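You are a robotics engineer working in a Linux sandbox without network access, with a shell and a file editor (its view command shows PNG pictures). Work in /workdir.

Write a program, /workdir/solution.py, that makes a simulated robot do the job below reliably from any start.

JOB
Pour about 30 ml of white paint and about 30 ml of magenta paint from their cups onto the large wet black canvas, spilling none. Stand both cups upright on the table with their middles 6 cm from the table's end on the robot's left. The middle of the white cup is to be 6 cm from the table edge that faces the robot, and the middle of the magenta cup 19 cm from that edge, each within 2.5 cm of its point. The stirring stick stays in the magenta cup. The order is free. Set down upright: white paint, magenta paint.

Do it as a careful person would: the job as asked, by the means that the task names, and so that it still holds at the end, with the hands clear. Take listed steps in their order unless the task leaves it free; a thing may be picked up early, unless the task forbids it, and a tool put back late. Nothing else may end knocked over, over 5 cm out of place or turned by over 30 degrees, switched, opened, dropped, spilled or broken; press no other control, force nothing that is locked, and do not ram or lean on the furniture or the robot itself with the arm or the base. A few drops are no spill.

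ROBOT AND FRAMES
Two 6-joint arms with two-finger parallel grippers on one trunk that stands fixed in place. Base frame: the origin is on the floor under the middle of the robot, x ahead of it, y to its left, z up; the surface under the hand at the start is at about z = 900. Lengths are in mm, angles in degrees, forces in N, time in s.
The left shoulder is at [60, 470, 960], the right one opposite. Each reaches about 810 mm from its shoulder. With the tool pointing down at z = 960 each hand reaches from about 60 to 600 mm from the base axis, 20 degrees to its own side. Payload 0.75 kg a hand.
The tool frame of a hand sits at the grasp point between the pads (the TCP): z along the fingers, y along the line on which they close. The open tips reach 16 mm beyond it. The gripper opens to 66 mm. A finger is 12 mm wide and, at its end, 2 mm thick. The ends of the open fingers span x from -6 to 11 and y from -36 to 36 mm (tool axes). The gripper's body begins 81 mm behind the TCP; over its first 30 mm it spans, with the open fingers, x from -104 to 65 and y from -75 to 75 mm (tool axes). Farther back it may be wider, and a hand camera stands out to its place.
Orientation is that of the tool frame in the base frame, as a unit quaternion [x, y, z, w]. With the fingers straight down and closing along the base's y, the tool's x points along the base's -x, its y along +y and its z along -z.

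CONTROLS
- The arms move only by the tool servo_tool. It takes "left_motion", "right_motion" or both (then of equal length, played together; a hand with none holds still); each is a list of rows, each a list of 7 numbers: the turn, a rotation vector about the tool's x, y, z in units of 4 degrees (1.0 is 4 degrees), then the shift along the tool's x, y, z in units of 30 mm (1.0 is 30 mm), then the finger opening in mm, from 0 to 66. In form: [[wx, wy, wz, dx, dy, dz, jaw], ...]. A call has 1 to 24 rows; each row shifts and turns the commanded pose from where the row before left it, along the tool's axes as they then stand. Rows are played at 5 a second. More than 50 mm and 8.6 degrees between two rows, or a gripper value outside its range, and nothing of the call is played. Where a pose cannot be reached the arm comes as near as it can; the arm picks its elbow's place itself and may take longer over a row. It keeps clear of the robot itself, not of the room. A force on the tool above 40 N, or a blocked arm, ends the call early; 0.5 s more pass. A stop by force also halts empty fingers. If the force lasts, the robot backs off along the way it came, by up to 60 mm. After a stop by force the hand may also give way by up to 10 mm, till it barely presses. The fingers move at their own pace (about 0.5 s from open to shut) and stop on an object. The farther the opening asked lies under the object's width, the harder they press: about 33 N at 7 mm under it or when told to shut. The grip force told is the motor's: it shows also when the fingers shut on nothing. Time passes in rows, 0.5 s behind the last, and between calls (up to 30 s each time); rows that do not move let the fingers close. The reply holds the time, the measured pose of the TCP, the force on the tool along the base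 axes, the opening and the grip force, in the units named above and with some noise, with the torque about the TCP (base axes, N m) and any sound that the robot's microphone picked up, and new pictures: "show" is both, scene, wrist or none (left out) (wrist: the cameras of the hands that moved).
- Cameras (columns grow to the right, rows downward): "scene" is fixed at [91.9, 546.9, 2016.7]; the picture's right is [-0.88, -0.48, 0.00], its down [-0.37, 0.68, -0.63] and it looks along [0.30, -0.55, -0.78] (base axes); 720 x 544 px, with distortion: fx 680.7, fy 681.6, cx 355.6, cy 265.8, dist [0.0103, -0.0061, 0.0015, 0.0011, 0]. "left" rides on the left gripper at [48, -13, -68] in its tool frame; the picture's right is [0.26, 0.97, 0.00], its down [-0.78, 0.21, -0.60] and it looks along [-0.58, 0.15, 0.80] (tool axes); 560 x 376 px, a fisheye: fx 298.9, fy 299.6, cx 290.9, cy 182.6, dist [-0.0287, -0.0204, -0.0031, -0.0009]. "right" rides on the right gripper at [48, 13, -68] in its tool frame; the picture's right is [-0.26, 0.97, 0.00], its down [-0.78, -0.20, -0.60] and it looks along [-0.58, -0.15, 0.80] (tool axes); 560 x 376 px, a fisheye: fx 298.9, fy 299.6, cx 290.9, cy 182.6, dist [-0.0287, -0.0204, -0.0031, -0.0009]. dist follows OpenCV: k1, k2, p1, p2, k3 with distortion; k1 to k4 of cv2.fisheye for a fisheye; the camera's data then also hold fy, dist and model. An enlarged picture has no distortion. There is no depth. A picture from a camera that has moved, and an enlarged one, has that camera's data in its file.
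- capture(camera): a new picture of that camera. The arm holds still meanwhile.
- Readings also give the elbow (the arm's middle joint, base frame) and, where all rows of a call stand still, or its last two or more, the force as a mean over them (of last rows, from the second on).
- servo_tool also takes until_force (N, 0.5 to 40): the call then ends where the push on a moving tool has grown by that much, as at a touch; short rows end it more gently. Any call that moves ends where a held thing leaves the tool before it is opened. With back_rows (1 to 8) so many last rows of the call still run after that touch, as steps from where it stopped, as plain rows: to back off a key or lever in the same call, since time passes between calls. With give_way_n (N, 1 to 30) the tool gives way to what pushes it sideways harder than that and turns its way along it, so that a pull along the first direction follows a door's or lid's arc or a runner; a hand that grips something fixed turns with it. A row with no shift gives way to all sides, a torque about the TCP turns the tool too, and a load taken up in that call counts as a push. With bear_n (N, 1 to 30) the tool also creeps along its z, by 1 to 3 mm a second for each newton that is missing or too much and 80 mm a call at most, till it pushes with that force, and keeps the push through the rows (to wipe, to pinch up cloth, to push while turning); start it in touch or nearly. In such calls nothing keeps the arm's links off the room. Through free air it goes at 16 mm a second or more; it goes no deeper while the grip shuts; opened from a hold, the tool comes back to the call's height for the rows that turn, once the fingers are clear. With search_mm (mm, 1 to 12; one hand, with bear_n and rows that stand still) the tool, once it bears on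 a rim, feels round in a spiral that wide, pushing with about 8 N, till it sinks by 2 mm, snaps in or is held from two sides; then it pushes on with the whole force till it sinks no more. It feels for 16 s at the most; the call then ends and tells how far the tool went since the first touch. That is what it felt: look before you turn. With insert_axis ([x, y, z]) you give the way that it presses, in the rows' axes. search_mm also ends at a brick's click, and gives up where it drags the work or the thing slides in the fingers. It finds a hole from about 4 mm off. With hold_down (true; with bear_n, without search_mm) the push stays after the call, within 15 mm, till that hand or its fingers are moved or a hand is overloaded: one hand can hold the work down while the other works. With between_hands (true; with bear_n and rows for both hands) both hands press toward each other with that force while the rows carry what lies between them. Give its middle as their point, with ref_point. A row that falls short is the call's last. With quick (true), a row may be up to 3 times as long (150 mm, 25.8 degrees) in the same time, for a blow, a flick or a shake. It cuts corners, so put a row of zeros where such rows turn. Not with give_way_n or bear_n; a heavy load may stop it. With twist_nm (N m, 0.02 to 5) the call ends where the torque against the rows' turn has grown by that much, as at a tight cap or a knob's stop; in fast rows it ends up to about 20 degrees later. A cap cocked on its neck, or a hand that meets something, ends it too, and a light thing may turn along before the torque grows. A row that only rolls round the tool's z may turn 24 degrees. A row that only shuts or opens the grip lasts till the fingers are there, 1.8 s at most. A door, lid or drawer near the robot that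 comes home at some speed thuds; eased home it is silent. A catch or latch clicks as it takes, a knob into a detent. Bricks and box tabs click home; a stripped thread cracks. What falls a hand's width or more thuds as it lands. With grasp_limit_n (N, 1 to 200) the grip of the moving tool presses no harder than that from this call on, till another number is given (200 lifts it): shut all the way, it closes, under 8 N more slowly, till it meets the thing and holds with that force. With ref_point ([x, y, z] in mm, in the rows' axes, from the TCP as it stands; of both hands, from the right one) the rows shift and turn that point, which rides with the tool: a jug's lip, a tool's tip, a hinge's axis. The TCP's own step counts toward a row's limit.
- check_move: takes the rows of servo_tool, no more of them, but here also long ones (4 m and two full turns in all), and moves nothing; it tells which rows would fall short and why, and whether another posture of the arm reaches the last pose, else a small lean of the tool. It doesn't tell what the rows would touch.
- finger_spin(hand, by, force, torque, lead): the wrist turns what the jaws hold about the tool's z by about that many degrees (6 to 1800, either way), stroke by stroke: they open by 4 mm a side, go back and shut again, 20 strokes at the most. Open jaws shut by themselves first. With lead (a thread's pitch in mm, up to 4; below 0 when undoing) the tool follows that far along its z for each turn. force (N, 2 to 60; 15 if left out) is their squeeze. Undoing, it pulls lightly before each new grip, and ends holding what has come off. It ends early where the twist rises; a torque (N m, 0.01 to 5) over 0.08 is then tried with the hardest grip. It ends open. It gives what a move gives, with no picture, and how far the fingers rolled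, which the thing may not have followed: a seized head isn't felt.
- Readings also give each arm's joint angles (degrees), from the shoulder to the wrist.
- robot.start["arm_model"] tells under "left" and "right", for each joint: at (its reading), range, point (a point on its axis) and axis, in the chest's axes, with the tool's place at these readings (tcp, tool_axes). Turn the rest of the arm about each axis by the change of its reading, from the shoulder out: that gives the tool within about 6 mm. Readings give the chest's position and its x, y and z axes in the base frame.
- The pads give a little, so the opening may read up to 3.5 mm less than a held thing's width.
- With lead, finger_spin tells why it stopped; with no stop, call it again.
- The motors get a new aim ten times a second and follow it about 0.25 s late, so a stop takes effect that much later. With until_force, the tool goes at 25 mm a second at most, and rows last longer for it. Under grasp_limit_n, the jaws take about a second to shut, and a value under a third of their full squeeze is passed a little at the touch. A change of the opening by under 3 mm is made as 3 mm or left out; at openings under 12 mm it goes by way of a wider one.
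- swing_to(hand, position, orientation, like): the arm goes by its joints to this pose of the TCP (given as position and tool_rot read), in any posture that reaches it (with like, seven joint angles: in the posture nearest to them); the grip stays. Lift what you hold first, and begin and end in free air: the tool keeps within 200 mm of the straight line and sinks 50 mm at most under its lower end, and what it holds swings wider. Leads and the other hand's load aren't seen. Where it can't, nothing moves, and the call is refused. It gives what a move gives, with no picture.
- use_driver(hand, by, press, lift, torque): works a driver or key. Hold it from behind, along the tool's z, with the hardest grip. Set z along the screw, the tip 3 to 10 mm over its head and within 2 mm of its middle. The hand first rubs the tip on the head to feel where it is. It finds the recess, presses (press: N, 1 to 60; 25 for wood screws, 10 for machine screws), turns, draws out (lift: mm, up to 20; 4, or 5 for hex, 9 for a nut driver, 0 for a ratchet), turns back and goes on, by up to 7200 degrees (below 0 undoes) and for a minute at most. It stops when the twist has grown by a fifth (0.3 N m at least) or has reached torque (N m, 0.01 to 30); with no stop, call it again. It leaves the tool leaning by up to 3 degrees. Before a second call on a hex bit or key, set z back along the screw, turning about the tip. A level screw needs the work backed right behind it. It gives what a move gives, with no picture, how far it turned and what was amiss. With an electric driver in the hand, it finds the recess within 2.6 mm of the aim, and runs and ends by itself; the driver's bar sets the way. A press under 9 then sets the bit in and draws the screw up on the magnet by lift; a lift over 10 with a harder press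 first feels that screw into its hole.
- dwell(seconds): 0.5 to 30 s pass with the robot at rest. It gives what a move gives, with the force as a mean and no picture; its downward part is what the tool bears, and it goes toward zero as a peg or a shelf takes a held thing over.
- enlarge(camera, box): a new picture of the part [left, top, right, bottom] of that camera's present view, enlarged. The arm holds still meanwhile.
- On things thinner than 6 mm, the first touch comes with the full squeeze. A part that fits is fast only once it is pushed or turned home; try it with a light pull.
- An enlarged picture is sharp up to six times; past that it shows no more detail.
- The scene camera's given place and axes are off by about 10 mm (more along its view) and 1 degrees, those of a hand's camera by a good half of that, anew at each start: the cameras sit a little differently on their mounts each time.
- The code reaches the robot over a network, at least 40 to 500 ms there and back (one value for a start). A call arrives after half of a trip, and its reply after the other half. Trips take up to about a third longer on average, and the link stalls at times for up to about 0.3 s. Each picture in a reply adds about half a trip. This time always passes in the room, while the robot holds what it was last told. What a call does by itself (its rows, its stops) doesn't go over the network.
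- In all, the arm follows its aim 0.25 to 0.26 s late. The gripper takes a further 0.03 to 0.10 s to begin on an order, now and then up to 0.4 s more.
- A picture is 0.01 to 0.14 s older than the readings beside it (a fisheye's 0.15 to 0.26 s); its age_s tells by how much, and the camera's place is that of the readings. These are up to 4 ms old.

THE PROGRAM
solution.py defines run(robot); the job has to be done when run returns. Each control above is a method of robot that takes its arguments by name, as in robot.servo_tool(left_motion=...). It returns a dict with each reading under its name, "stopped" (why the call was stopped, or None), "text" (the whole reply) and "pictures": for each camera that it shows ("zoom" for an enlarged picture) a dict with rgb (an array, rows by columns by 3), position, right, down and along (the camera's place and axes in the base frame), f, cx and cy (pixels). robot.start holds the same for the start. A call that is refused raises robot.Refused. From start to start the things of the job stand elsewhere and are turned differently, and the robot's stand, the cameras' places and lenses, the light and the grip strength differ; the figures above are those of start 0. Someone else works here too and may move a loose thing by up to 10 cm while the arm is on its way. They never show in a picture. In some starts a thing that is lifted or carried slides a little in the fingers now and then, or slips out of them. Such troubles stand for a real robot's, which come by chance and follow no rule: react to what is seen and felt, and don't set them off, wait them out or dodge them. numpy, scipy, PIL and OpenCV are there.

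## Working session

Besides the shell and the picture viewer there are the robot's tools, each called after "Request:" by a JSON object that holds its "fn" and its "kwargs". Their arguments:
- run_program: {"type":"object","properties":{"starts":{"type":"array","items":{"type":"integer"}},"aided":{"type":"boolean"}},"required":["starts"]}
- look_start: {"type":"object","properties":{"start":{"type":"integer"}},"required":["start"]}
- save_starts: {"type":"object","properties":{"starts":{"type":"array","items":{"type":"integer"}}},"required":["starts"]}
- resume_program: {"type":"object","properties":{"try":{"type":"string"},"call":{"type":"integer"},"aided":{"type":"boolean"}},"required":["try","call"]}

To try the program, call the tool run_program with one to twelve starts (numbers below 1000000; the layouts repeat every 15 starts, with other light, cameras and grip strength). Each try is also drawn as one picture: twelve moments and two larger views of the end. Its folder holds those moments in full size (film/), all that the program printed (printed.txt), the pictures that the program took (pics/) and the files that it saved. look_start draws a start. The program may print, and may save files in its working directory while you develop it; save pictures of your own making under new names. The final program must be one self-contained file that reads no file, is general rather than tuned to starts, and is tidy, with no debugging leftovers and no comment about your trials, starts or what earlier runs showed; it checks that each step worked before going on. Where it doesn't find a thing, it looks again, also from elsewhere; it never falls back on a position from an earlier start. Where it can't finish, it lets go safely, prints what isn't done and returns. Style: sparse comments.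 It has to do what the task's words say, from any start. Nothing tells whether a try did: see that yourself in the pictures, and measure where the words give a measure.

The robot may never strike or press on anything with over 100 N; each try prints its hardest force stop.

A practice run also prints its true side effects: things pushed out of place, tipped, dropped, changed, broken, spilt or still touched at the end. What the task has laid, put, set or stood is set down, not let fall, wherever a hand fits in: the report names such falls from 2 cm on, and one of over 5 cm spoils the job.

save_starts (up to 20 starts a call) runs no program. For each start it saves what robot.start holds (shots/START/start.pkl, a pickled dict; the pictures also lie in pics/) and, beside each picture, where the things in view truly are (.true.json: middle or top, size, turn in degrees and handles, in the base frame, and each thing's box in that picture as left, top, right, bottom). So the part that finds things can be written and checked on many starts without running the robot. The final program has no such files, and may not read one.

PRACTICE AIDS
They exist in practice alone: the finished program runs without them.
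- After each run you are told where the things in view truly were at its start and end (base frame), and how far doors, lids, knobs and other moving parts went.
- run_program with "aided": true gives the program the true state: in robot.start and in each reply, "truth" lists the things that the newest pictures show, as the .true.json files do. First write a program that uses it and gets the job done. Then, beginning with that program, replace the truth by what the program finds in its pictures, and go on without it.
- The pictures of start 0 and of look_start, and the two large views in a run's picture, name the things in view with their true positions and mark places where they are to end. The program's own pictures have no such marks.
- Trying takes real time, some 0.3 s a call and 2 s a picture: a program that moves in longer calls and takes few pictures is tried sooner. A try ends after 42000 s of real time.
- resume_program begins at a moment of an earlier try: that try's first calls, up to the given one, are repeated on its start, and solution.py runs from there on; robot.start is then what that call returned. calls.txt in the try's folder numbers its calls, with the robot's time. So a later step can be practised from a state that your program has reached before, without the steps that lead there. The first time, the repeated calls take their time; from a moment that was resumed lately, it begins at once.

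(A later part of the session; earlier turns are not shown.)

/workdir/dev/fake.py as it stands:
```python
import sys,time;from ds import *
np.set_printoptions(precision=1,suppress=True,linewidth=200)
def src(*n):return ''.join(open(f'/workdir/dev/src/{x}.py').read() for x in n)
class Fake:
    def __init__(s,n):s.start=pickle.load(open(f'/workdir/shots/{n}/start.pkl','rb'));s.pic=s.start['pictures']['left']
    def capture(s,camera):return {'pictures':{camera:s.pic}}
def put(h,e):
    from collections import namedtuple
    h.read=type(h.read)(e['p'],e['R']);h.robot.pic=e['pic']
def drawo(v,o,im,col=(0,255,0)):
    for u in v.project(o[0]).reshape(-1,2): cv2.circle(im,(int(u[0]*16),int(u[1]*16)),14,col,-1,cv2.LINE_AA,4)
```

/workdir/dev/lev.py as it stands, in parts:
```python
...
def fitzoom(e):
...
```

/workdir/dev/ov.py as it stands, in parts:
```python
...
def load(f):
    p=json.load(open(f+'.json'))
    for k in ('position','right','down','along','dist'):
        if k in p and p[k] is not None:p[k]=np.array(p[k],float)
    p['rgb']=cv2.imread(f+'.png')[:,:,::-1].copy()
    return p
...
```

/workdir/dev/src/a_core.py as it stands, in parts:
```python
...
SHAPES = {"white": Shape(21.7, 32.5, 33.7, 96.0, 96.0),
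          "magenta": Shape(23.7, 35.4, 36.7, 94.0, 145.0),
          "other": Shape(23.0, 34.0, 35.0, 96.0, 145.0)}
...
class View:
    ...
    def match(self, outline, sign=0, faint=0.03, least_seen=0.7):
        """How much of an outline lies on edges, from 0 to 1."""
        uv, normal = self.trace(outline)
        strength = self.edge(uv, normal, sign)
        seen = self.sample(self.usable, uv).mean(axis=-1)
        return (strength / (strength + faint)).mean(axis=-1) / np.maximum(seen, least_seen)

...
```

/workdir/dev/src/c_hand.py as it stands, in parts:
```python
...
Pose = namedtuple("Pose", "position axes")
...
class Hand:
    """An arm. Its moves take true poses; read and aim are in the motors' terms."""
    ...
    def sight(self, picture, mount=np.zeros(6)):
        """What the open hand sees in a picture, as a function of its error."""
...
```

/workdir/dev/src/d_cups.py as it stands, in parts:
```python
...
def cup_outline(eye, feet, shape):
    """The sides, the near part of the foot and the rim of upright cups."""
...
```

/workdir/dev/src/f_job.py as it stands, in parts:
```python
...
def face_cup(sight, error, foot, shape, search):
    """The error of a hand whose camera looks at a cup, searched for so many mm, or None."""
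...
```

```bash
cd /workdir/dev && cat src/d_cups.py src/e_plan.py src/z_debug.py
```

```text
# ---------------------------------------------------------------- the table's end and the cups

def cup_outline(eye, feet, shape):
    """The sides, the near part of the foot and the rim of upright cups."""
    toward = bearing(eye - feet)[..., None]
    girth = shape.foot + (shape.top - shape.foot) * (eye - feet)[..., 2] / shape.height
    half = np.degrees(np.arccos(np.clip(girth / apart(eye, feet), -0.99, 0.99)))[..., None]
    sides = [segment(*(feet + level_way((toward + side * half)[..., 0]) * wall_radius(shape, z) + z * UP
                       for z in (5, shape.height - 8)), 22) for side in (1, -1)]
    return joined(*sides, arc(feet, shape.foot - 0.7, toward + half * np.linspace(-0.85, 0.85, 18)),
                  arc(feet + (shape.height - 1) * UP, shape.rim, toward + np.arange(0, 360, 10)))


def wall_radius(shape, z):
    return shape.foot + (shape.top - shape.foot) * z / shape.height


def paint_in(view, foot):
    """What a cup holds, by the colour of its wall where that isn't overexposed; None where it is hidden."""
    front = bearing(view.eye - foot) + spread(50, 10)
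    uv = view.project([arc(foot + z * UP, wall_radius(SHAPES["other"], z), front)[0] for z in range(6, 66, 4)])
    seen = view.sample(view.usable, uv) > 0.5
    if seen.mean() < 0.25:
        return None
    colours = view.sample(view.rgb, uv)[seen]
    red, green, blue = np.median(colours[colours[:, 0] <= max(235, np.percentile(colours[:, 0], 25))], axis=0) + 2
    if red * blue > 1.3 * green ** 2:
        return "magenta"
    return "white" if red < 2.3 * blue else "other"


def find_table_end(sight, corner):
    """The error of a hand whose camera looks at the table's end, where neither is well known."""
    eye = sight(np.zeros(6)).eye
    edges = [placed(edge, np.eye(3), corner) for edge in table_edges(eye, corner)]

    def search(errors, shifts, edge, blur):
        scores = [sight(error).blurred(blur).match(placed(edge, np.eye(3), -shifts), 1, 0.1) for error in errors]
        i, j = np.unravel_index(np.argmax(scores), np.shape(scores))
        return errors[i] + [0, 0, 0, *shifts[j]]

    def fit(error, parts):
        return align(lambda e: [(sight(e), edge, 1) for edge in parts], error, np.array([4, 4, 4, 30, 30, 10]), [8, 5, 3])

    rolls = lattice([0], spread(10, 2), spread(5, 5), [0], [0], [0])
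    error = fit(search(rolls, lattice([0], spread(110, 4), spread(30, 10)), edges[0], 2.0), edges[:1])
    error = fit(search([error], lattice(spread(130, 2), [0], [0]), edges[1], 3.0), edges)
    return error if min(sight(error).match(edge, 1, 0.06) for edge in edges) > 0.35 else None


def peaks(places, score, least, gap):
    """The places that score best, no two nearer than the gap."""
    score = score.copy()
    while score.max() > least:
        place = places[score.argmax()]
        score[np.linalg.norm(places - place, axis=1) < gap] = 0
        yield place


def spot_cups(view, corner):
    """The cups along the table's end, by what they hold."""
    feet = corner + lattice(np.arange(24, 560, 4), -np.arange(16, 240, 4), [0])
    coarse = view.blurred(1.5)
    score = np.max([coarse.match(cup_outline(view.eye, feet, LOOKS[name])) for name in GOALS], axis=0)
    found = {}
    for foot in peaks(feet, score, 0.3, 62):
        found.setdefault(paint_in(view, foot), foot)
    found.pop(None, None)
    return found


def table_end(view, corner, cups):
    """The outlines of the cups and of the table's edges, each with its view and sign."""
    return ([(view, cup_outline(view.eye, foot, LOOKS[name]), 0) for name, foot in cups.items()]
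            + [(view, placed(edge, np.eye(3), corner), 1) for edge in table_edges(view.eye, corner)])


def guess_errors(sight, error, corner, cups, name):
    """Hand errors that lay the named cup's outline on a cup of its colour, and the rest on edges."""
    view, middle = sight(error), cups[name] + 50 * UP
    shifts, coarse = lattice(spread(39, 3), spread(39, 3), spread(27, 3)), view.blurred(2.0)
    outline = cup_outline(view.eye, cups[name], LOOKS[name])
    score = coarse.match(placed(outline, np.eye(3), -shifts), 0, 0.06, 0.6)
    fitting = (s for s in peaks(shifts, score, 0.7 * score.max(), 14) if paint_in(view, cups[name] - s) == name)
    parts, guesses = table_end(view, corner, cups), []
    for shift in itertools.islice(fitting, 5):
        for orbit in lattice(*[spread(5, 2.5)] * 3):
            seen = coarse.moved(shift=shift).moved(turn(orbit), middle)
            rotation = error[:3] + orbit
            guesses.append((sum(seen.match(outline, sign, 0.06, 0.6) for _, outline, sign in parts), tuple(shift),
                            np.r_[rotation, seen.eye - sight(np.r_[rotation, 0, 0, 0]).eye]))
    best = {shift: guess for _, shift, guess in sorted(guesses, key=lambda g: -g[0])[::-1]}
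    return list(best.values())[-3:]


def fit_cups(sight, guesses, error, doubt, corner, cups, play):
    """Refines a hand's error and the cups' places together. Gives them, and how well each cup shows."""

    def feet(p):
        return {name: at_height(xy, TABLE_Z) for name, xy in zip(cups, p[6:].reshape(-1, 2))}

    def model(p):
        return table_end(sight(p[:6]), corner, feet(p))

    def quality(p):
        return [view.match(outline, sign, 0.03, 0.6) for view, outline, sign in model(p)]

    places = np.ravel([foot[:2] for foot in cups.values()])
    scatter = np.r_[doubt, np.full(len(places), play)]
    best = max((align(model, np.r_[guess, places], scatter, [10, 7, 5, 3, 3], np.r_[error, places]) for guess in guesses),
               key=lambda p: sum(quality(p)))
    return best[:6], feet(best), dict(zip([*cups, "table"], quality(best)))


# ---------------------------------------------------------------- room for the hand

# The open gripper as boxes in tool axes: fingers, rail, camera, bracket and wrist.
GRIPPER = np.concatenate([
    lattice(*(np.linspace(low, high, int((high - low) / 20) + 2) for low, high in box)) for box in (
        ((-6, 11), (-38, 38), (0, 16)), ((-15, 15), (-48, 48), (-22, -20)), ((-26, 20), (-60, 60), (-70, -45)),
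        ((-20, 20), (-75, 75), (-98, -72)), ((41, 65), (-25, 0), (-93, -69)), ((-108, -20), (-22, 22), (-125, -96)),
        ((-42, 42), (-42, 42), (-240, -110)))])
GRASP_HEIGHT, GRASP_DEPTH, CARRY_Z = 46.0, 4.0, 1180.0
# Where the paint lands, where the cup is shown upright, where it is tipped, and which way.
Pouring = namedtuple("Pouring", "spot shown pose toward")


def holding(foot, heading, pitch, height=GRASP_HEIGHT):
    return Pose(foot + height * UP + GRASP_DEPTH * level_way(heading), facing(heading, pitch))


def overhead(pose):
    return Pose(at_height(pose.position, CARRY_Z), pose.axes)


class Bench:
    """What is known of the table, and where the left hand can work on it."""

    def __init__(self, hand, corner, canvas):
        self.hand, self.corner, self.canvas = hand, corner, canvas
        self.cups, self.puddles = {}, []

    def goal(self, name):
        return self.corner + GOALS[name]

    def others(self, name):
        return {other: foot for other, foot in self.cups.items() if other != name}

    def room(self, poses, name):
        """The least gap between the gripper and all but the named cup."""
        points = np.concatenate([pose.position + GRIPPER @ pose.axes.T for pose in poses])
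        x, y, z = (points - self.corner).T
        gaps = [(np.maximum(y, -x), z), (-self.canvas.margin(points), points[:, 2] - CANVAS_Z)]
        for other, foot in self.others(name).items():
            shape = SHAPES[other]
            gaps.append((apart(points, foot) - wall_radius(shape, z) - 1, z - shape.tall))
        return min(np.hypot(np.maximum(aside, 0), np.maximum(above, 0)).min() for aside, above in gaps)

    def entry(self, pose):
        """Where the line of the fingers leaves the table's end behind."""
        inside = self.corner[1] - pose.position[1]
        return backed(pose, max(140.0, (inside + 50) / -pose.axes[1, 2]))

    def way_in(self, name, foot, pitches=(15, 20, 27, 35, 42)):
        """The best heading and pitch to take or leave a cup at this place, or None."""
        ways = []
        for heading, pitch in lattice(np.arange(-115, -39, 5), pitches):
            pose = holding(foot, heading, pitch)
            room = self.room([backed(pose, back) for back in range(0, 181, 20)]
                             + [backed(pose, 0, up) for up in range(30, 151, 30)], name)
            if room >= 7:
                ways.append((min(room, 20) - 0.15 * abs(heading + 72) - 0.8 * pitch, heading, pitch))
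        for _, heading, pitch in sorted(ways, reverse=True):
            pose = holding(foot, heading, pitch)
            if self.hand.reaches([self.entry(pose), pose, backed(pose, 0, 170)]):
                return heading, pitch
        return None

    def place_for(self, name, pitch):
        """The free place nearest to a cup's goal, and the heading to leave it with."""
        feet = self.goal(name) + lattice(np.arange(-10, 241, 10), np.arange(-30, 21, 10), [0])
        for foot in feet[np.argsort(apart(feet, self.goal(name)))]:
            if self.canvas.margin(foot) < -40 and all(apart(foot, cup) > 80 for cup in self.others(name).values()):
                way = self.way_in(name, foot, [pitch])
                if way:
                    return foot, way[0]
        return None

    def way_to_pour(self, name, spot, pitch):
        """How to bring the tipped cup's lip over a spot, or None."""
        shape, radial = SHAPES[name], bearing(spot - self.hand.shoulder)
        lip = shape.rim * np.cos(np.radians(62)) + (shape.height - GRASP_HEIGHT) * np.sin(np.radians(62))
        for z, heading in lattice([1050, 1075, 1100], radial - np.array([20, 14, 8])):
            toward = heading - 70
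            pose = holding(at_height(spot - lip * level_way(toward), z), heading, pitch, 0)
            shown = Pose(at_height(pose.position - 30 * level_way(radial), max(z, 1100)), facing(radial - 24, pitch))
            path = [shown] + [tipped(pose, toward, degrees) for degrees in (35, 55, 76)]
            if self.hand.reaches(path) and self.room(path, name) > 28:
                return Pouring(at_height(spot, self.canvas.height(spot)), shown, pose, toward)
        return None

    def plan_pouring(self, name, pitch):
        """Where to pour: well inside the canvas, and leaving room for both puddles."""
        spots = self.hand.shoulder * [1, 1, 0] + lattice(np.arange(0, 800, 10), -np.arange(0, 800, 10), [CANVAS_Z])
        margins, reach = self.canvas.margin(spots), apart(spots, self.hand.shoulder)
        worth = np.minimum(margins, 125) + 0.1 * margins - 0.1 * np.maximum(reach - 680, 0)
        near = (margins > 70) & (margins < 170) & (reach < self.hand.span + 142)
        spots, worth = spots[near], worth[near]
        others, worth_of_others = (np.array(self.puddles[-1:]), np.inf) if self.puddles else (spots, worth - 8)
        merit = np.minimum(worth[:, None], worth_of_others) + 0.3 * np.minimum(apart(spots[:, None], others), 115)
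        for spot in spots[np.argsort(-merit.max(axis=1, initial=0))]:
            plan = self.way_to_pour(name, spot, pitch)
            if plan:
                return plan
        raise Trouble("no part of the canvas is within reach")




# ======== development only
import pickle, time
np.set_printoptions(precision=1, suppress=True, linewidth=200)
LOG = []
LEVELS = True
def _log(kind, **kw): LOG.append(dict(kind=kind, **kw))
def _wrap(cls, name, after=None, before=None):
    f = getattr(cls, name)
    def g(self, *a, **k):
        if before: before(self, *a, **k)
        r = f(self, *a, **k)
        if after: after(self, r, *a, **k)
        return r
    setattr(cls, name, g)
def _take(self, r, reply): self.reply = reply
_wrap(Hand, 'take', _take)
def _steer(self, r, goal, *a, **k):
    _log('steer', side=self.side, t=self.reply['clock'], read=tuple(self.read), aim=tuple(self.aim), true=tuple(self.pose), w=self.width, q=self.joints, F=self.reply[self.side + '_force'], g=self.reply[self.side + '_grasp_force'], over=self.overreach(goal), text=self.reply['text'])
    if self.aim is self.read: print('resync', self.side, self.reply['clock'])
_wrap(Hand, 'steer', _steer)
def _pic(self, r): _log('pic', side=self.side, pic=r, read=tuple(self.read), error=self.error.copy(), t=self.reply['clock'])
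_wrap(Hand, 'picture', _pic)
_fit = fit_cups
def fit_cups(sight, guesses, error, doubt, corner, cups, play):
    r = _fit(sight, guesses, error, doubt, corner, cups, play); _log('fit', error0=error, corner=corner, cups0=dict(cups), error=r[0], cups=r[1], shows=r[2])
    return r
_face = face_canvas
def face_canvas(view, wrist, canvas):
    r = _face(view, wrist, canvas); _log('face', error=r, canvas=(canvas.middle, canvas.axes)); return r
def _puddle(self, r):
    J = JOB[0]; _log('puddle', name=self.name, spot=self.spot, area=r, tilt=J.tilt(), t=J.left.reply['clock'], w=J.left.width)
_wrap(Watch, 'puddle', _puddle)
def _view(self, r, picture): self.raw = picture
_wrap(Watch, 'view', _view)
def _contents(self, r, foot, axis):
    _log('contents', name=self.name, ml=r, zoom=self.raw, foot=foot, axis=axis, read=tuple(self.hand.read), error=self.hand.error.copy(), t=JOB[0].left.reply['clock'])
    print('contents', self.name, r and round(r, 1))
_wrap(Watch, 'contents', _contents)
def _level(job, name, foot, heading, tag):
    left = job.left; pose = Pose(foot - 140 * level_way(heading) + 60 * UP, facing(heading, 0))
    left.move(pose, rest=1); left.settle(pose, 10)
    v = left.look()(left.error); u = v.project(foot + 48 * UP); h = 115
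    z = job.robot.enlarge(camera='left', box=[int(u[0] - h), int(max(0, u[1] - h)), int(u[0] + h), int(max(0, u[1] - h) + 2 * h)])['pictures']['zoom']
    _log('level', name=name, tag=tag, zoom=z, foot=foot, eye=v.eye, axes=v.axes)
LAST = []
def _before_pick(self, name, heading, pitch):
    print('pick', name, heading, pitch); LAST[:] = [name]
    if LEVELS and self.poured[name] == 0: _level(self, name, self.bench.cups[name], -75, 0)
def _after_pick(self, r, name, *a): _log('held', name=name, grasp=tuple(self.grasp))
_wrap(Job, 'pick', _after_pick, _before_pick)
def _after_free(self, r):
    if LEVELS and r and LAST and self.poured[LAST[0]]: _level(self, LAST[0], self.bench.cups[LAST[0]], -75, 1)
    LAST[:] = []
_wrap(Job, 'free_hand', _after_free)
def _after_pour(self, r, name): print('poured', name, f'{self.poured[name]:.1f}')
_wrap(Job, 'pour', _after_pour)
def _onset(self, r, *a): _log('onset', tilt=r)
_wrap(Job, 'find_onset', _onset)
def _spot(self, r, name, pitch): _log('spot', name=name, spot=r.spot, pose=tuple(r.pose), shown=tuple(r.shown), toward=r.toward, canvas=(self.canvas.middle.copy(), self.canvas.axes), corner=self.corner)
_wrap(Bench, 'plan_pouring', _spot)
JOB = []
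_wrap(Job, '__init__', lambda self, r, robot: JOB.append(self))
_run = run
def run(robot):
    try: _run(robot)
    finally:
        _log('end', scene=robot.capture(camera='scene')['pictures']['scene'], t=JOB[0].left.reply['clock'])
        pickle.dump(LOG, open('log.pkl', 'wb'))
```

```bash
cd /workdir/dev && ls . ../runs | head -100; cat hl.py lev.py land.py tr.py
```

```text
.:
an9.py
cal1.py
cal2.py
cal3.py
cal4.py
ds.py
ed.py
fake.py
fin.pkl
fin0.py
fin1.py
fin2.py
gt.pkl
gt.py
he1.pkl
he1.py
hl.py
kin.py
land.py
lev.py
lib0.py
meas1.py
mk.sh
mont.py
ov.py
ov2.py
p1.py
p2.py
p3.py
p4.py
p5.py
p6.py
p7.py
p8.py
reach.py
rp.py
src
src_v1
t2.py
t_chain.py
t_close.py
t_col.py
t_mount.py
t_plan.py
t_reach.py
t_scene.py
t_survey.py
tr.py
v_core.py

../runs:
002_start0
003_start0
004_start0
005_start1
005_start10
005_start11
005_start12
005_start14
005_start2
005_start3
005_start4
005_start5
005_start7
005_start8
005_start9
006_start0
007_start0
008_start0
009_start1
009_start10
009_start2
009_start4
009_start7
009_start9
010_start0
011_start0
012_start0
013_start1
013_start2
013_start3
013_start4
013_start5
013_start7
014_start26
014_start34
from rp import *
def unwrap(v,foot,sh,top=76):
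    a=bearing(v.eye-foot)+np.linspace(-60,60,150);z=np.arange(top,0,-.2)
    P=np.array([arc(foot+zz*UP,wall_radius(sh,zz)-.3,a)[0] for zz in z]);return v.sample(v.rgb,v.project(P)),z
if __name__=='__main__':
  ims=[];ov=[]
  for run in sorted(os.path.basename(p) for a in sys.argv[1:] for p in glob.glob(f'/workdir/runs/{a}*')):
    L=pickle.load(open(f'/workdir/runs/{run}/log.pkl','rb'));h=Hand(Fake(int(run.split('start')[1])%15),'right')
    for i,e in enumerate(L):
        if e['kind']=='fit':le=e['error']
        if e['kind']=='pic' and e['side']=='right':pic=e
        if e['kind']!='contents':continue
        sh=SHAPES[e['name']];h.read=Pose(*e['read']);s=h.sight(e['zoom']);t=time.time()
        nxt=L[i+1]
        if nxt['kind']=='pic':
            ew=face_cup(h.sight(nxt['pic']),np.r_[0,0,0,le[3:]],e['foot'],LOOKS[e['name']],60);print('  whole',ew,'seed',le[3:])
        er=face_cup(s,np.r_[0,0,0,le[3:]],e['foot'],sh,60)
        if er is None:print('none');continue
        er=face_cup(s,er,e['foot'],sh,12);v=s(er);print(run,e['name'],er,f"q {v.match(cup_outline(v.eye,e['foot'],sh)):.2f} {time.time()-t:.1f}s",e['axis']*57)
        im=np.clip(v.rgb,0,255).astype(np.uint8);drawo(v,cup_outline(v.eye,e['foot'],sh),im);u=v.project(e['foot']+48*UP).astype(int);ov.append(cv2.resize(im[max(0,u[1]-170):u[1]+170,max(0,u[0]-110):u[0]+110],(220,340)))
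        im,z=unwrap(v,e['foot'],sh);g=cv2.GaussianBlur(np.log(im+8),(0,0),1.5)
        im=np.clip(128+(g-cv2.GaussianBlur(g,(0,0),20))*700,0,255).astype(np.uint8).copy()
        for zz in range(10,76,10):cv2.putText(im,str(zz),(0,int((76-zz)*5)+4),0,.35,(0,0,0))
        ims.append(im)
  grid(ov+ims,len(ims))
import os
from fake import *
exec(src('a_core','b_scene','c_hand','d_cups','e_plan'))
def vol(shape,l):
    z=np.linspace(1.5,l,100);return np.mean(np.pi*(wall_radius(shape,z)-.5)**2)*np.ptp(z)/1000
def fitzoom(e):
    sh=SHAPES[e['name']];v=View(e['zoom']);foot=e['foot'];C=foot+48*UP
    v0=v;v=v.moved(shift=e['eye']-v.eye)
    if 'left_axes' in e:pass
    d=C-v.eye;d/=np.linalg.norm(d);s=np.cross(UP,d);s/=np.linalg.norm(s);u=np.cross(d,s)
    g=lattice(spread(36,2),spread(16,8),spread(36,2))@np.array([s,d,u]);o=cup_outline(v.eye,foot,sh)
    sc=v.blurred(2.5).match(placed(o,np.eye(3),-g));ps=[]
    def model(p):
        w=v.moved(turn(p[:3]),C,p[3:]);return [(w,cup_outline(w.eye,foot,sh),0)]
    for i in np.argsort(-sc)[:4]:ps.append(align(model,[0,0,0,*g[i]],np.array([3,3,3,20,20,20]),[14,10,6,4,3]))
    q=lambda p:model(p)[0][0].match(model(p)[0][1]);p=max(ps,key=q)
    return model(p)[0][0],q(p)
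def unwrap(v,foot,sh):
    a=bearing(v.eye-foot)+np.linspace(-65,65,150);z=np.arange(80,0,-.2)
    P=np.array([arc(foot+zz*UP,wall_radius(sh,zz)-.3,a)[0] for zz in z]);return v.sample(v.rgb,v.project(P)),z
def levels(run,ims):
    L=pickle.load(open(f'/workdir/runs/{run}/log.pkl','rb'));out={}
    for e in L:
        if e['kind']!='level':continue
        v,q=fitzoom(e);im,z=unwrap(v,e['foot'],SHAPES[e['name']])
        g=cv2.GaussianBlur(np.log(im+8),(0,0),2);dz=np.median(np.gradient(g[...,1],axis=0),axis=1)*100
        sel=(z>16)&(z<62);lv=z[sel][np.argmax(np.abs(dz[sel]))];out[e['name'],e['tag']]=lv
        im=np.clip(128+(g-cv2.GaussianBlur(g,(0,0),25))*600,0,255).astype(np.uint8).copy()
        for zz in range(10,80,10):cv2.putText(im,str(zz),(0,int((80-zz)*5)+4),0,.35,(0,0,0))
        cv2.putText(im,f"{run[4:]} {e['name'][0]}{e['tag']} {lv:.1f}",(0,12),0,.4,(0,0,255))
        y=int((80-lv)*5);cv2.line(im,(135,y),(150,y),(0,255,0),1);ims.append(im)
    return L,out
if __name__=='__main__':
    ims=[]
    for run in sorted(os.path.basename(p) for a in sys.argv[1:] for p in glob.glob(f'/workdir/runs/{a}*')):
        L,o=levels(run,ims)
        for n in GOALS:
            if (n,0) in o and (n,1) in o:
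                sh=SHAPES[n];a,b=vol(sh,o[n,0]),vol(sh,o[n,1]);ta,tb=[brentq(lambda t:capacity(sh,t)-x,20,89) for x in(a,b)]
                P=[e for e in L if e['kind']=='puddle' and e['name']==n];wet=[e for e in P if e['area']>=40]
                if wet:print(run,n[0],f"lev {o[n,0]:.1f}->{o[n,1]:.1f} = {a-b:.1f} ml; static {ta:.1f}->{tb:.1f}; first wet {wet[0]['tilt']:.1f} ({wet[0]['area']:.0f}) max {max(e['tilt'] for e in P):.1f} area {P[-1]['area']:.0f}")
    grid(ims,12)
from rp import *
def land(run,ims):
    n=int(run.split('start')[1]);L=pickle.load(open(f'/workdir/runs/{run}/log.pkl','rb'));tc=truth(n%15)['large wet canvas'];c=corner_of(n)
    v=View(L[-1]['scene']);cv=Canvas(*tc['centre'][:2],tc['yaw']);cv.middle[2]=tc['centre'][2]+25
    co=v.blurred(1.5);sh=lattice(spread(60,4),spread(60,4),[0]);s=sh[co.match(placed(cv.silhouette(v.eye),np.eye(3),-sh),-1,.1).argmax()]
    cam=lambda p:v.moved(turn(p[:3]),cv.middle,p[3:]);p=align(lambda p:[(cam(p),cv.silhouette(v.eye),-1)],[0,0,0,*s],np.array([1.5,1.5,2,40,40,15]),[6,4,3,2])
    sp=[e for e in L if e['kind']=='spot']
    if not sp:return
    mid=at_height(np.mean([e['spot'] for e in sp],axis=0),cv.middle[2]);im,P=cam(p).from_above(cam(p).rgb,mid,240,1.5);mg=cv.margin(P);o=''
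    br=np.percentile(im.max(axis=2),95)
    for e in sp:
        m=(im.min(axis=2)>.4*br if e['name']=='white' else (im[...,0]-im[...,1]>.3*br)&(im[...,2]>im[...,1]))&(mg>4)
        k,lab=cv2.connectedComponents(cv2.morphologyEx(m.astype(np.uint8),cv2.MORPH_OPEN,np.ones((5,5))))
        B=[P[lab==j] for j in range(1,k) if (lab==j).sum()>400]
        if not B:continue
        b=min(B,key=lambda b:apart(b.mean(0),e['spot']));d=b.mean(0)-e['spot'];w=level_way(e.get('toward',bearing(e['pose'][1][:,2])-90))
        o+=f" {e['name'][0]} d{d[:2]} fwd {d@w:.0f} side {np.cross(w,d)[2]:.0f} r{np.sqrt(len(b)*2.25/np.pi):.0f} gap {cv.margin(b).min():.0f} (plan {cv.margin(e['spot']):.0f}) |"
    print(run,f"canvas err {(sp[0]['canvas'][0]-cv.middle)}",o);im=np.ascontiguousarray(np.clip(im/br*255,0,255).astype(np.uint8)[::-1,::-1]);cv2.putText(im,run[4:],(3,14),0,.5,(0,255,0));ims.append(im)
if __name__=='__main__':
    ims=[]
    for run in sorted(os.path.basename(p) for a in sys.argv[1:] for p in glob.glob(f'/workdir/runs/{a}*')):land(run,ims)
    grid(ims,4)
from fake import *
from scipy.spatial.transform import Rotation as Ro
L=pickle.load(open(glob.glob(f'/workdir/runs/{sys.argv[1]}/log.pkl')[0],'rb'));t0,t1=map(float,sys.argv[2:4]);on=False;side=sys.argv[4] if len(sys.argv)>4 else 'left'
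np.set_printoptions(precision=0)
for e in L:
    if 't' in e:on=t0<=e['t']<=t1
    if not on:continue
    if e['kind']=='steer' and e['side']==side:
        print(f"{e['t']:.0f} true{e['true'][0]} lag{e['read'][0]-e['aim'][0]} rot{np.degrees(Ro.from_matrix(e['read'][1]@e['aim'][1].T).as_rotvec())} q{np.delete(e['q'],2)} F{np.array(e['F'])} w{e['w']} g{e['g']}")
    elif e['kind']=='puddle':print(f"   tilt {e['tilt']:.1f} area {e['area']:.0f}")
    elif e['kind']=='fit':
        with np.printoptions(precision=1):print('   fit',e['error'],' '.join(f"{n[0]}{(f-e['corner'])[:2]}{e['shows'][n]:.2f}" for n,f in e['cups'].items()))
    elif e['kind']=='held':print('   held',e['grasp'][:2])
```

```bash
cd /workdir/dev && cat fake.py rp.py && sed -i "s/exec(src('a_core','b_scene','c_hand','d_cups','e_plan'))/exec(src('a_core','b_scene','c_hand','d_cups','e_plan','f_job'))/" lev.py && python lev.py 014 013 012 && cat ../runs/014_start34/printed.txt ../runs/014_start26/printed.txt
```

```text
import sys,time;from ds import *
np.set_printoptions(precision=1,suppress=True,linewidth=200)
def src(*n):return ''.join(open(f'/workdir/dev/src/{x}.py').read() for x in n)
class Fake:
    def __init__(s,n):s.start=pickle.load(open(f'/workdir/shots/{n}/start.pkl','rb'));s.pic=s.start['pictures']['left']
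    def capture(s,camera):return {'pictures':{camera:s.pic}}
def put(h,e):
    from collections import namedtuple
    h.read=type(h.read)(e['p'],e['R']);h.robot.pic=e['pic']
def drawo(v,o,im,col=(0,255,0)):
    for u in v.project(o[0]).reshape(-1,2): cv2.circle(im,(int(u[0]*16),int(u[1]*16)),14,col,-1,cv2.LINE_AA,4)
import os
from fake import *
exec(src('a_core','b_scene','c_hand','d_cups','e_plan','f_job'))
def corner_of(n):
    tb=truth(n%15)['island top']['centre'];return np.array([tb[0]-591,tb[1]+729,900.])
def looks(run):
    "yields (index, sight, read, fit entry, picture entry) for each fitted left look"
    n=int(run.split('start')[1]);L=pickle.load(open(f'/workdir/runs/{run}/log.pkl','rb'));r=Fake(n%15);h=Hand(r,'left');out=[]
    for i,e in enumerate(L):
        if e['kind']=='pic' and e['side']=='left':
            h.read=Pose(*e['read']);r.pic=e['pic'];sight=h.look()
            if L[i+1]['kind']=='fit':out.append((i,sight,h.read,L[i+1],e))
    return L,out
def overlay(v,c,cups,text=''):
    im=np.clip(v.colour*200,0,255).astype(np.uint8)
    for n,f in cups.items():drawo(v,cup_outline(v.eye,f,LOOKS[n]),im,{'white':(0,255,0),'magenta':(0,255,255),'other':(0,0,255)}[n])
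    for o in table_edges(v.eye,c):drawo(v,placed(o,np.eye(3),c),im)
    cv2.putText(im,text,(5,290),0,.5,(255,255,0));return im[:300]
if __name__=='__main__':
    ims=[]
    for run,sel in (('013_start4',[0,1]),('013_start5',[3,4,5,6,7,8,9])):
        L,o=looks(run)
        for k in sel:
            i,sight,read,f,e=o[k];ims.append(overlay(sight(f['error']),f['corner'],f['cups'],f"{run} t{e['t']:.0f} "+' '.join(f"{n[0]}{q:.2f}" for n,q in f['shows'].items())))
    grid(ims,3)
    T=truth(0)
    for n in T:
        if 'cup' in n:print(n,T[n]['size'],T[n]['centre'])
012_start0 w lev 51.2->36.4 = 31.8 ml; static 56.4->64.2; first wet 60.4 (717) max 66.9 area 7020
012_start0 m lev 51.2->42.2 = 23.8 ml; static 52.8->58.3; first wet 56.9 (281) max 63.1 area 9011
013_start1 w lev 40.2->27.0 = 25.9 ml; static 62.4->68.6; first wet 66.0 (303) max 72.1 area 6786
013_start2 w lev 59.8->58.6 = 2.9 ml; static 50.2->51.2; first wet 67.2 (728) max 74.1 area 4786
013_start2 m lev 43.4->34.6 = 21.8 ml; static 57.6->62.2; first wet 64.4 (220) max 70.2 area 10305
013_start3 w lev 48.8->35.0 = 29.1 ml; static 57.9->64.9; first wet 63.0 (156) max 70.0 area 9158
013_start3 m lev 46.6->47.6 = -2.7 ml; static 55.8->55.2; first wet 65.3 (5009) max 71.5 area 0
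013_start5 w lev 46.2->29.4 = 34.2 ml; static 59.4->67.4; first wet 60.5 (578) max 67.4 area 8933
013_start7 w lev 50.0->34.6 = 32.6 ml; static 57.2->65.0; first wet 59.3 (58) max 66.1 area 7742
013_start7 m lev 54.0->41.8 = 32.6 ml; static 50.8->58.5; first wet 53.0 (259) max 60.7 area 11106
014_start26 w lev 48.4->34.2 = 29.8 ml; static 58.1->65.2; first wet 61.9 (672) max 68.4 area 8995
014_start26 m lev 54.0->28.8 = 63.7 ml; static 50.8->65.2; first wet 54.1 (406) max 60.4 area 8516
014_start34 w lev 38.4->24.6 = 26.6 ml; static 63.3->69.7; first wet 62.0 (89) max 68.8 area 6711
014_start34 m lev 50.0->22.8 = 65.8 ml; static 53.6->68.2; first wet 72.6 (16036) max 80.1 area 19623
pick white -70.0 15.0
contents white None
contents white None
poured white 30.0
pick magenta -70.0 15.0
contents magenta None
contents magenta None
poured magenta 30.0
pick white -75.0 15.0
contents white None
contents white None
poured white 30.0
pick magenta -75.0 15.0
contents magenta None
contents magenta None
poured magenta 30.0
```

View /tmp/a.png

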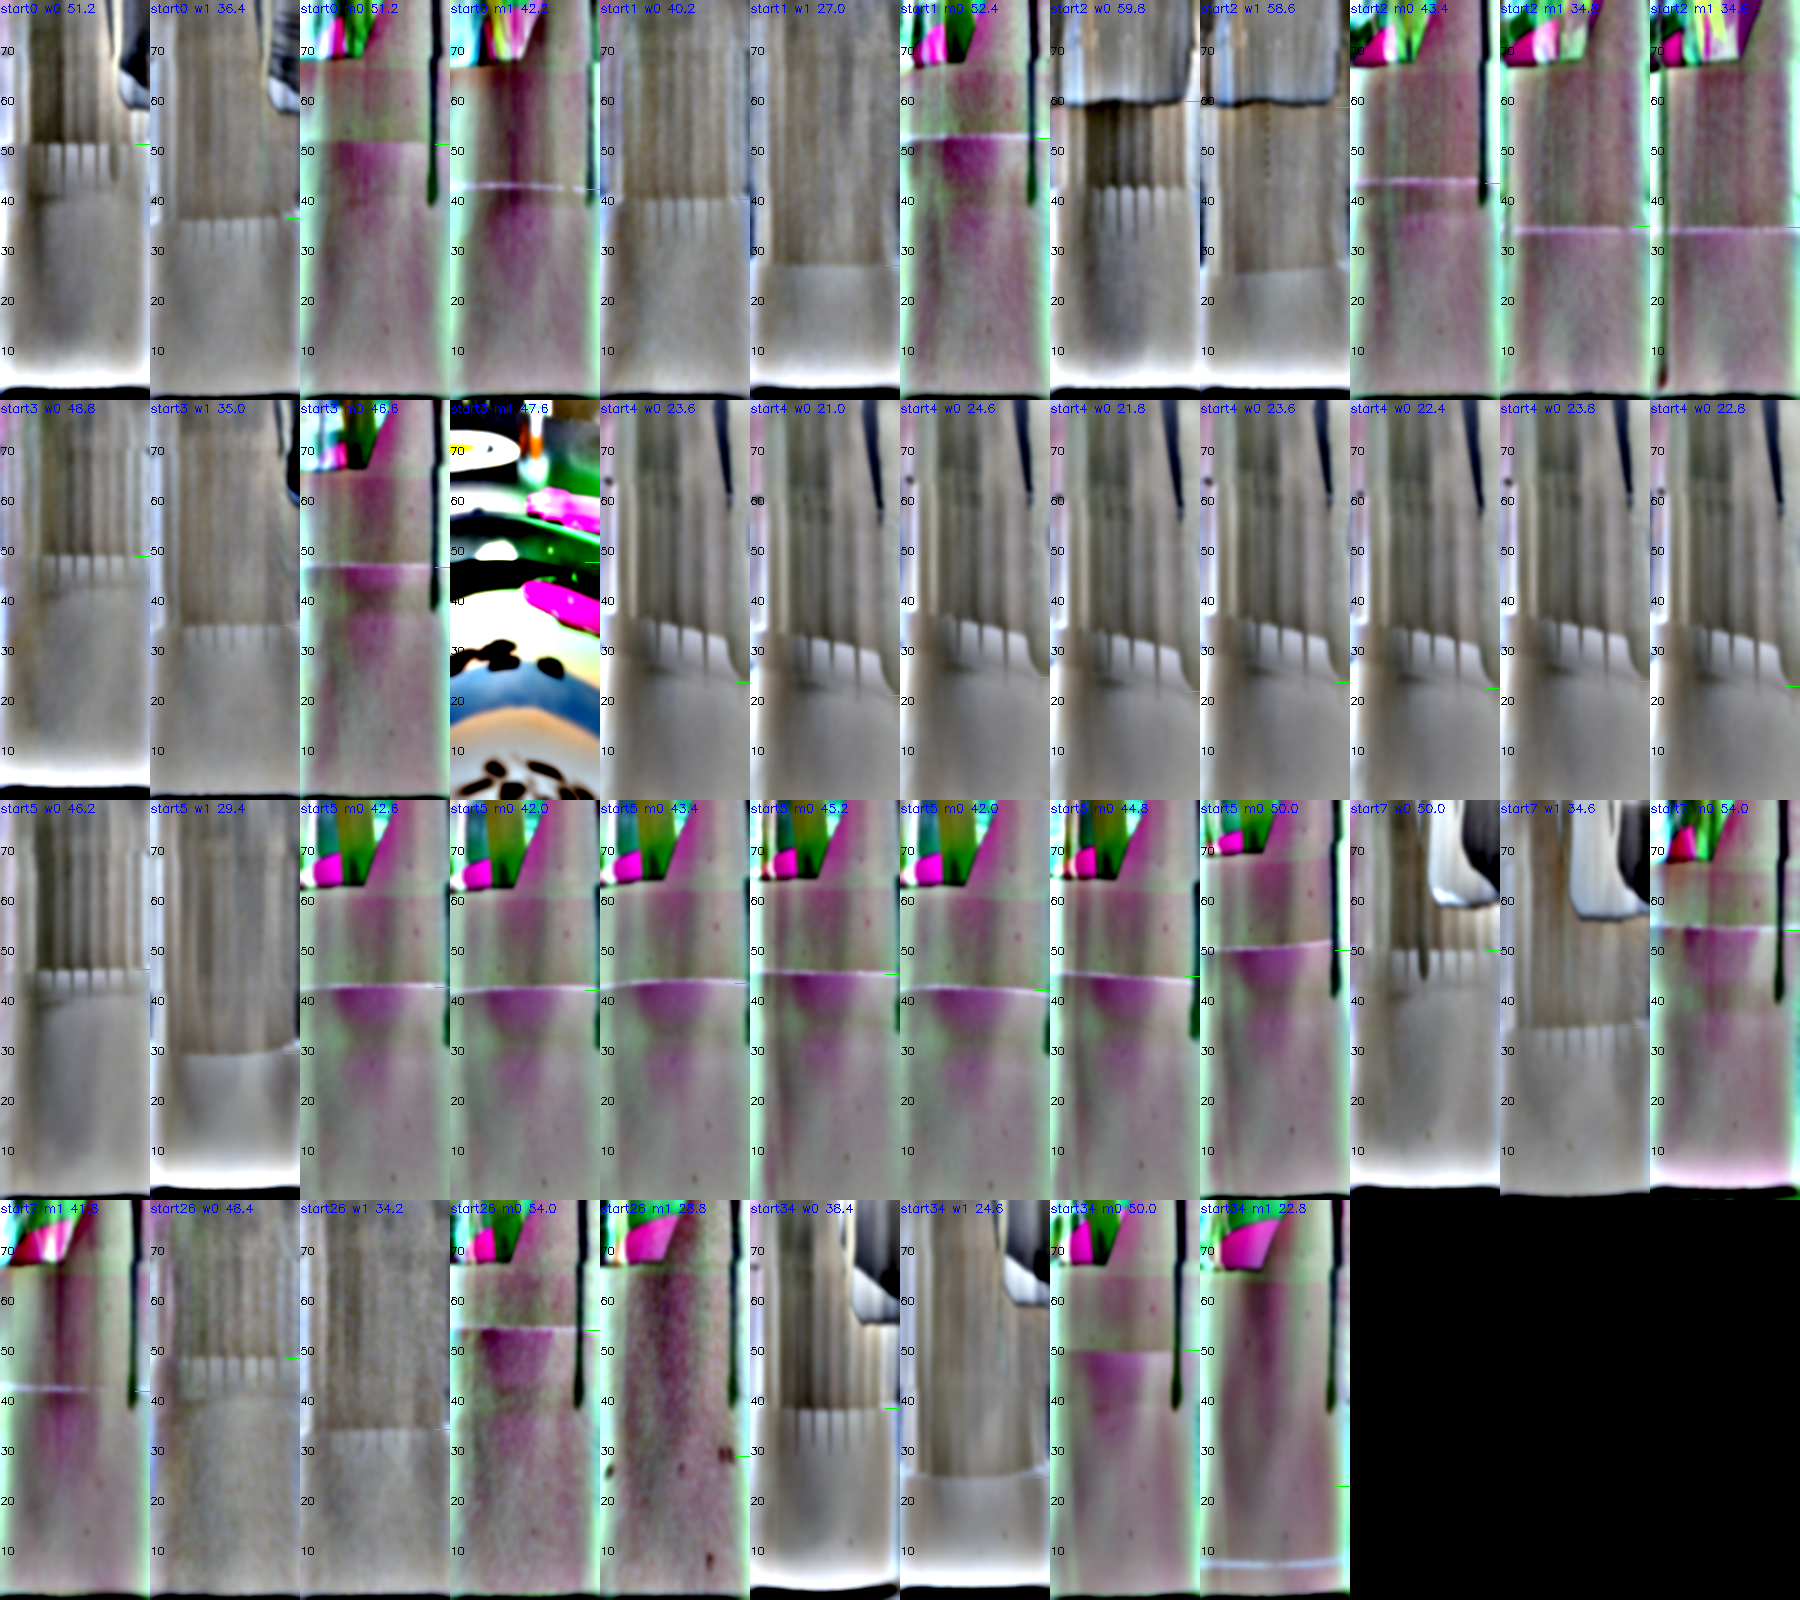

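```bash
cd /workdir/dev && cat > mklev.py <<'EOF'
# collects fitted views of cups (table side and held) for level tests
from rp import *
import lev
D=[]
for run in sorted(os.path.basename(p) for a in sys.argv[1:] for p in glob.glob(f'/workdir/runs/{a}*')):
    L=pickle.load(open(f'/workdir/runs/{run}/log.pkl','rb'));h=Hand(Fake(int(run.split('start')[1])%15),'right');seen=set()
    for i,e in enumerate(L):
        if e['kind']=='fit':le=e['error']
        if e['kind']=='level' and (e['name'],e['tag']) not in seen:
            seen.add((e['name'],e['tag']));v,q=lev.fitzoom(e)
            D.append(dict(tag=f"{run[9:]} {e['name'][0]}{e['tag']}",name=e['name'],pic=e['zoom'],eye=v.eye,axes=v.axes,foot=e['foot'],q=q))
        if e['kind']=='contents':
            sh=SHAPES[e['name']];h.read=Pose(*e['read']);s=h.sight(e['zoom'])
            er=face_cup(s,np.r_[0,0,0,le[3:]],e['foot'],sh,60)
            if er is None:continue
            er=face_cup(s,er,e['foot'],sh,12);v=s(er)
            D.append(dict(tag=f"{run[9:]} {e['name'][0]}H",name=e['name'],pic=e['zoom'],eye=v.eye,axes=v.axes,foot=e['foot'],q=v.match(cup_outline(v.eye,e['foot'],sh))))
pickle.dump(D,open('levset.pkl','wb'));print(len(D),[ (d['tag'],round(float(d['q']),2)) for d in D], D[0]['pic']['rgb'].shape)
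EOF
python mklev.py 012 013 014 && python hl.py 014 >/dev/null
```

```text
39 [('0 w0', 0.7), ('0 w1', 0.74), ('0 m0', 0.63), ('0 m1', 0.71), ('1 w0', 0.75), ('1 w1', 0.7), ('1 m0', 0.69), ('2 w0', 0.77), ('2 w1', 0.73), ('2 m0', 0.7), ('2 m1', 0.72), ('3 w0', 0.72), ('3 w1', 0.77), ('3 m0', 0.78), ('3 m1', 0.31), ('4 w0', 0.51), ('5 w0', 0.7), ('5 w1', 0.76), ('5 m0', 0.48), ('7 w0', 0.71), ('7 w1', 0.69), ('7 m0', 0.68), ('7 m1', 0.68), ('26 w0', 0.73), ('26 wH', 0.7), ('26 wH', 0.71), ('26 w1', 0.72), ('26 m0', 0.66), ('26 mH', 0.67), ('26 mH', 0.59), ('26 m1', 0.7), ('34 w0', 0.68), ('34 wH', 0.65), ('34 wH', 0.68), ('34 w1', 0.73), ('34 m0', 0.65), ('34 mH', 0.66), ('34 mH', 0.63), ('34 m1', 0.66)] (560, 560, 3)
```

View /tmp/a.png

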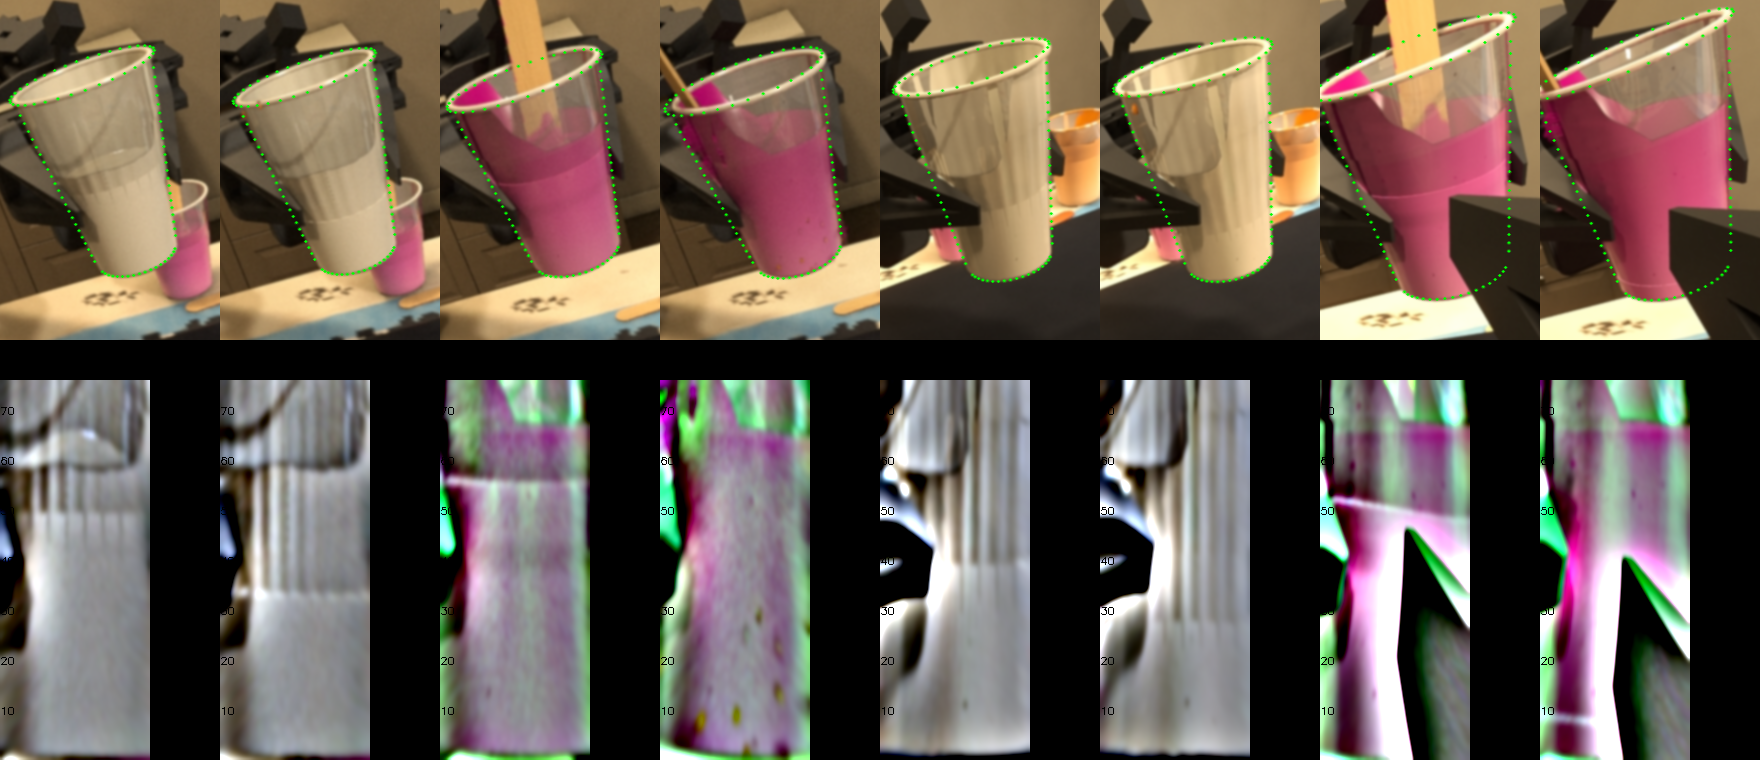

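```bash
cd /workdir && for r in runs/00[6-9]* runs/01[0-2]*; do echo $r $(ls $r/pics | grep -c left.png) $(ls $r/pics | grep -c zoom.png); done; cat dev/mont.py; cat dev/ds.py; ls runs/010_start0/pics | grep png | tr '\n' ' ' | cut -c1-1500
```

```text
runs/006_start0 1 2
runs/007_start0 4 2
runs/008_start0 9 10
runs/009_start1 9 7
runs/009_start10 9 7
runs/009_start2 9 7
runs/009_start4 9 7
runs/009_start7 9 7
runs/009_start9 9 7
runs/010_start0 1 0
runs/011_start0 4 25
runs/012_start0 12 4
import sys
from PIL import Image, ImageDraw
def mont(files,out,cols=3,w=560):
    ims=[Image.open(f).convert('RGB') for f in files]
    ims=[i.resize((w,int(i.height*w/i.width)),Image.LANCZOS) for i in ims]
    rows=[ims[i:i+cols] for i in range(0,len(ims),cols)]
    H=sum(max(i.height for i in r) for r in rows)
    M=Image.new('RGB',(w*cols,H));y=0;k=0
    for r in rows:
        for j,i in enumerate(r):
            M.paste(i,(j*w,y));ImageDraw.Draw(M).text((j*w+3,y+3),'/'.join(files[k].split('/')[-3:]).replace('/pics',''),fill=(0,255,0));k+=1
        y+=max(i.height for i in r)
    M.save(out)
if __name__=='__main__':
    mont(sys.argv[4:],sys.argv[1],int(sys.argv[2]),int(sys.argv[3]))
from ov2 import *
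import glob
S=[1,2,3,4,5,7,8,9,10,11,12,14]
def data(s): return pickle.load(open(f'/workdir/runs/005_start{s}/data.pkl','rb'))
def grid(ims,cols,f='/tmp/a.png',w=None):
    if w: ims=[cv2.resize(i,(w,int(i.shape[0]*w/i.shape[1])),interpolation=cv2.INTER_AREA) for i in ims]
    H=max(i.shape[0] for i in ims);W=max(i.shape[1] for i in ims)
    M=np.zeros((H*((len(ims)+cols-1)//cols),W*cols,3),np.uint8)
    for k,i in enumerate(ims):
        if i.ndim==2:i=np.dstack([i]*3)
        M[k//cols*H:k//cols*H+i.shape[0],k%cols*W:k%cols*W+i.shape[1]]=i
    cv2.imwrite(f,M[:,:,::-1])
000_left.png 000_right.png 000_scene.png 
```

```bash
cd /workdir && ls runs/008_start0/pics | grep png | tr '\n' ' '; echo; ls runs/007_start0/pics | grep png | tr '\n' ' '; echo; ls runs/011_start0/pics | grep png | tr '\n' ' '; python dev/mont.py /tmp/a.png 3 560 $(ls runs/008_start0/pics/*left.png)
```

```text
000_left.png 000_right.png 000_scene.png 002_right.png 004_left.png 005_zoom.png 006_zoom.png 010_left.png 012_left.png 019_right.png 021_right.png 023_right.png 026_right.png 028_right.png 030_right.png 033_right.png 035_right.png 037_right.png 040_right.png 042_right.png 044_right.png 047_right.png 049_right.png 051_right.png 054_right.png 056_right.png 058_right.png 061_right.png 063_right.png 065_right.png 068_right.png 070_right.png 072_right.png 075_right.png 077_right.png 086_left.png 088_zoom.png 089_zoom.png 090_right.png 091_zoom.png 092_left.png 093_zoom.png 094_zoom.png 098_left.png 099_left.png 105_right.png 107_right.png 110_right.png 112_right.png 115_right.png 117_right.png 119_right.png 122_right.png 124_right.png 126_right.png 128_right.png 131_right.png 133_right.png 135_right.png 137_right.png 140_right.png 142_right.png 144_right.png 146_right.png 148_right.png 151_right.png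 153_right.png 155_right.png 157_right.png 160_right.png 162_right.png 170_left.png 171_zoom.png 172_zoom.png 173_right.png 174_zoom.png 
000_left.png 000_right.png 000_scene.png 002_right.png 004_left.png 005_zoom.png 006_zoom.png 011_left.png 013_left.png 020_right.png 
000_left.png 000_right.png 000_scene.png 010_left.png 012_left.png 019_right.png 020_zoom.png 022_right.png 023_zoom.png 026_right.png 027_zoom.png 029_right.png 030_zoom.png 033_right.png 034_zoom.png 036_right.png 037_zoom.png 040_right.png 041_zoom.png 043_right.png 044_zoom.png 047_right.png 048_zoom.png 050_right.png 051_zoom.png 054_right.png 055_zoom.png 057_right.png 058_zoom.png 061_right.png 062_zoom.png 064_right.png 065_zoom.png 068_right.png 069_zoom.png 071_right.png 072_zoom.png 074_right.png 076_zoom.png 078_right.png 079_zoom.png 081_right.png 082_zoom.png 085_right.png 086_zoom.png 088_right.png 089_zoom.png 092_right.png 093_zoom.png 095_right.png 096_zoom.png 104_left.png 105_zoom.png 106_zoom.png 
```

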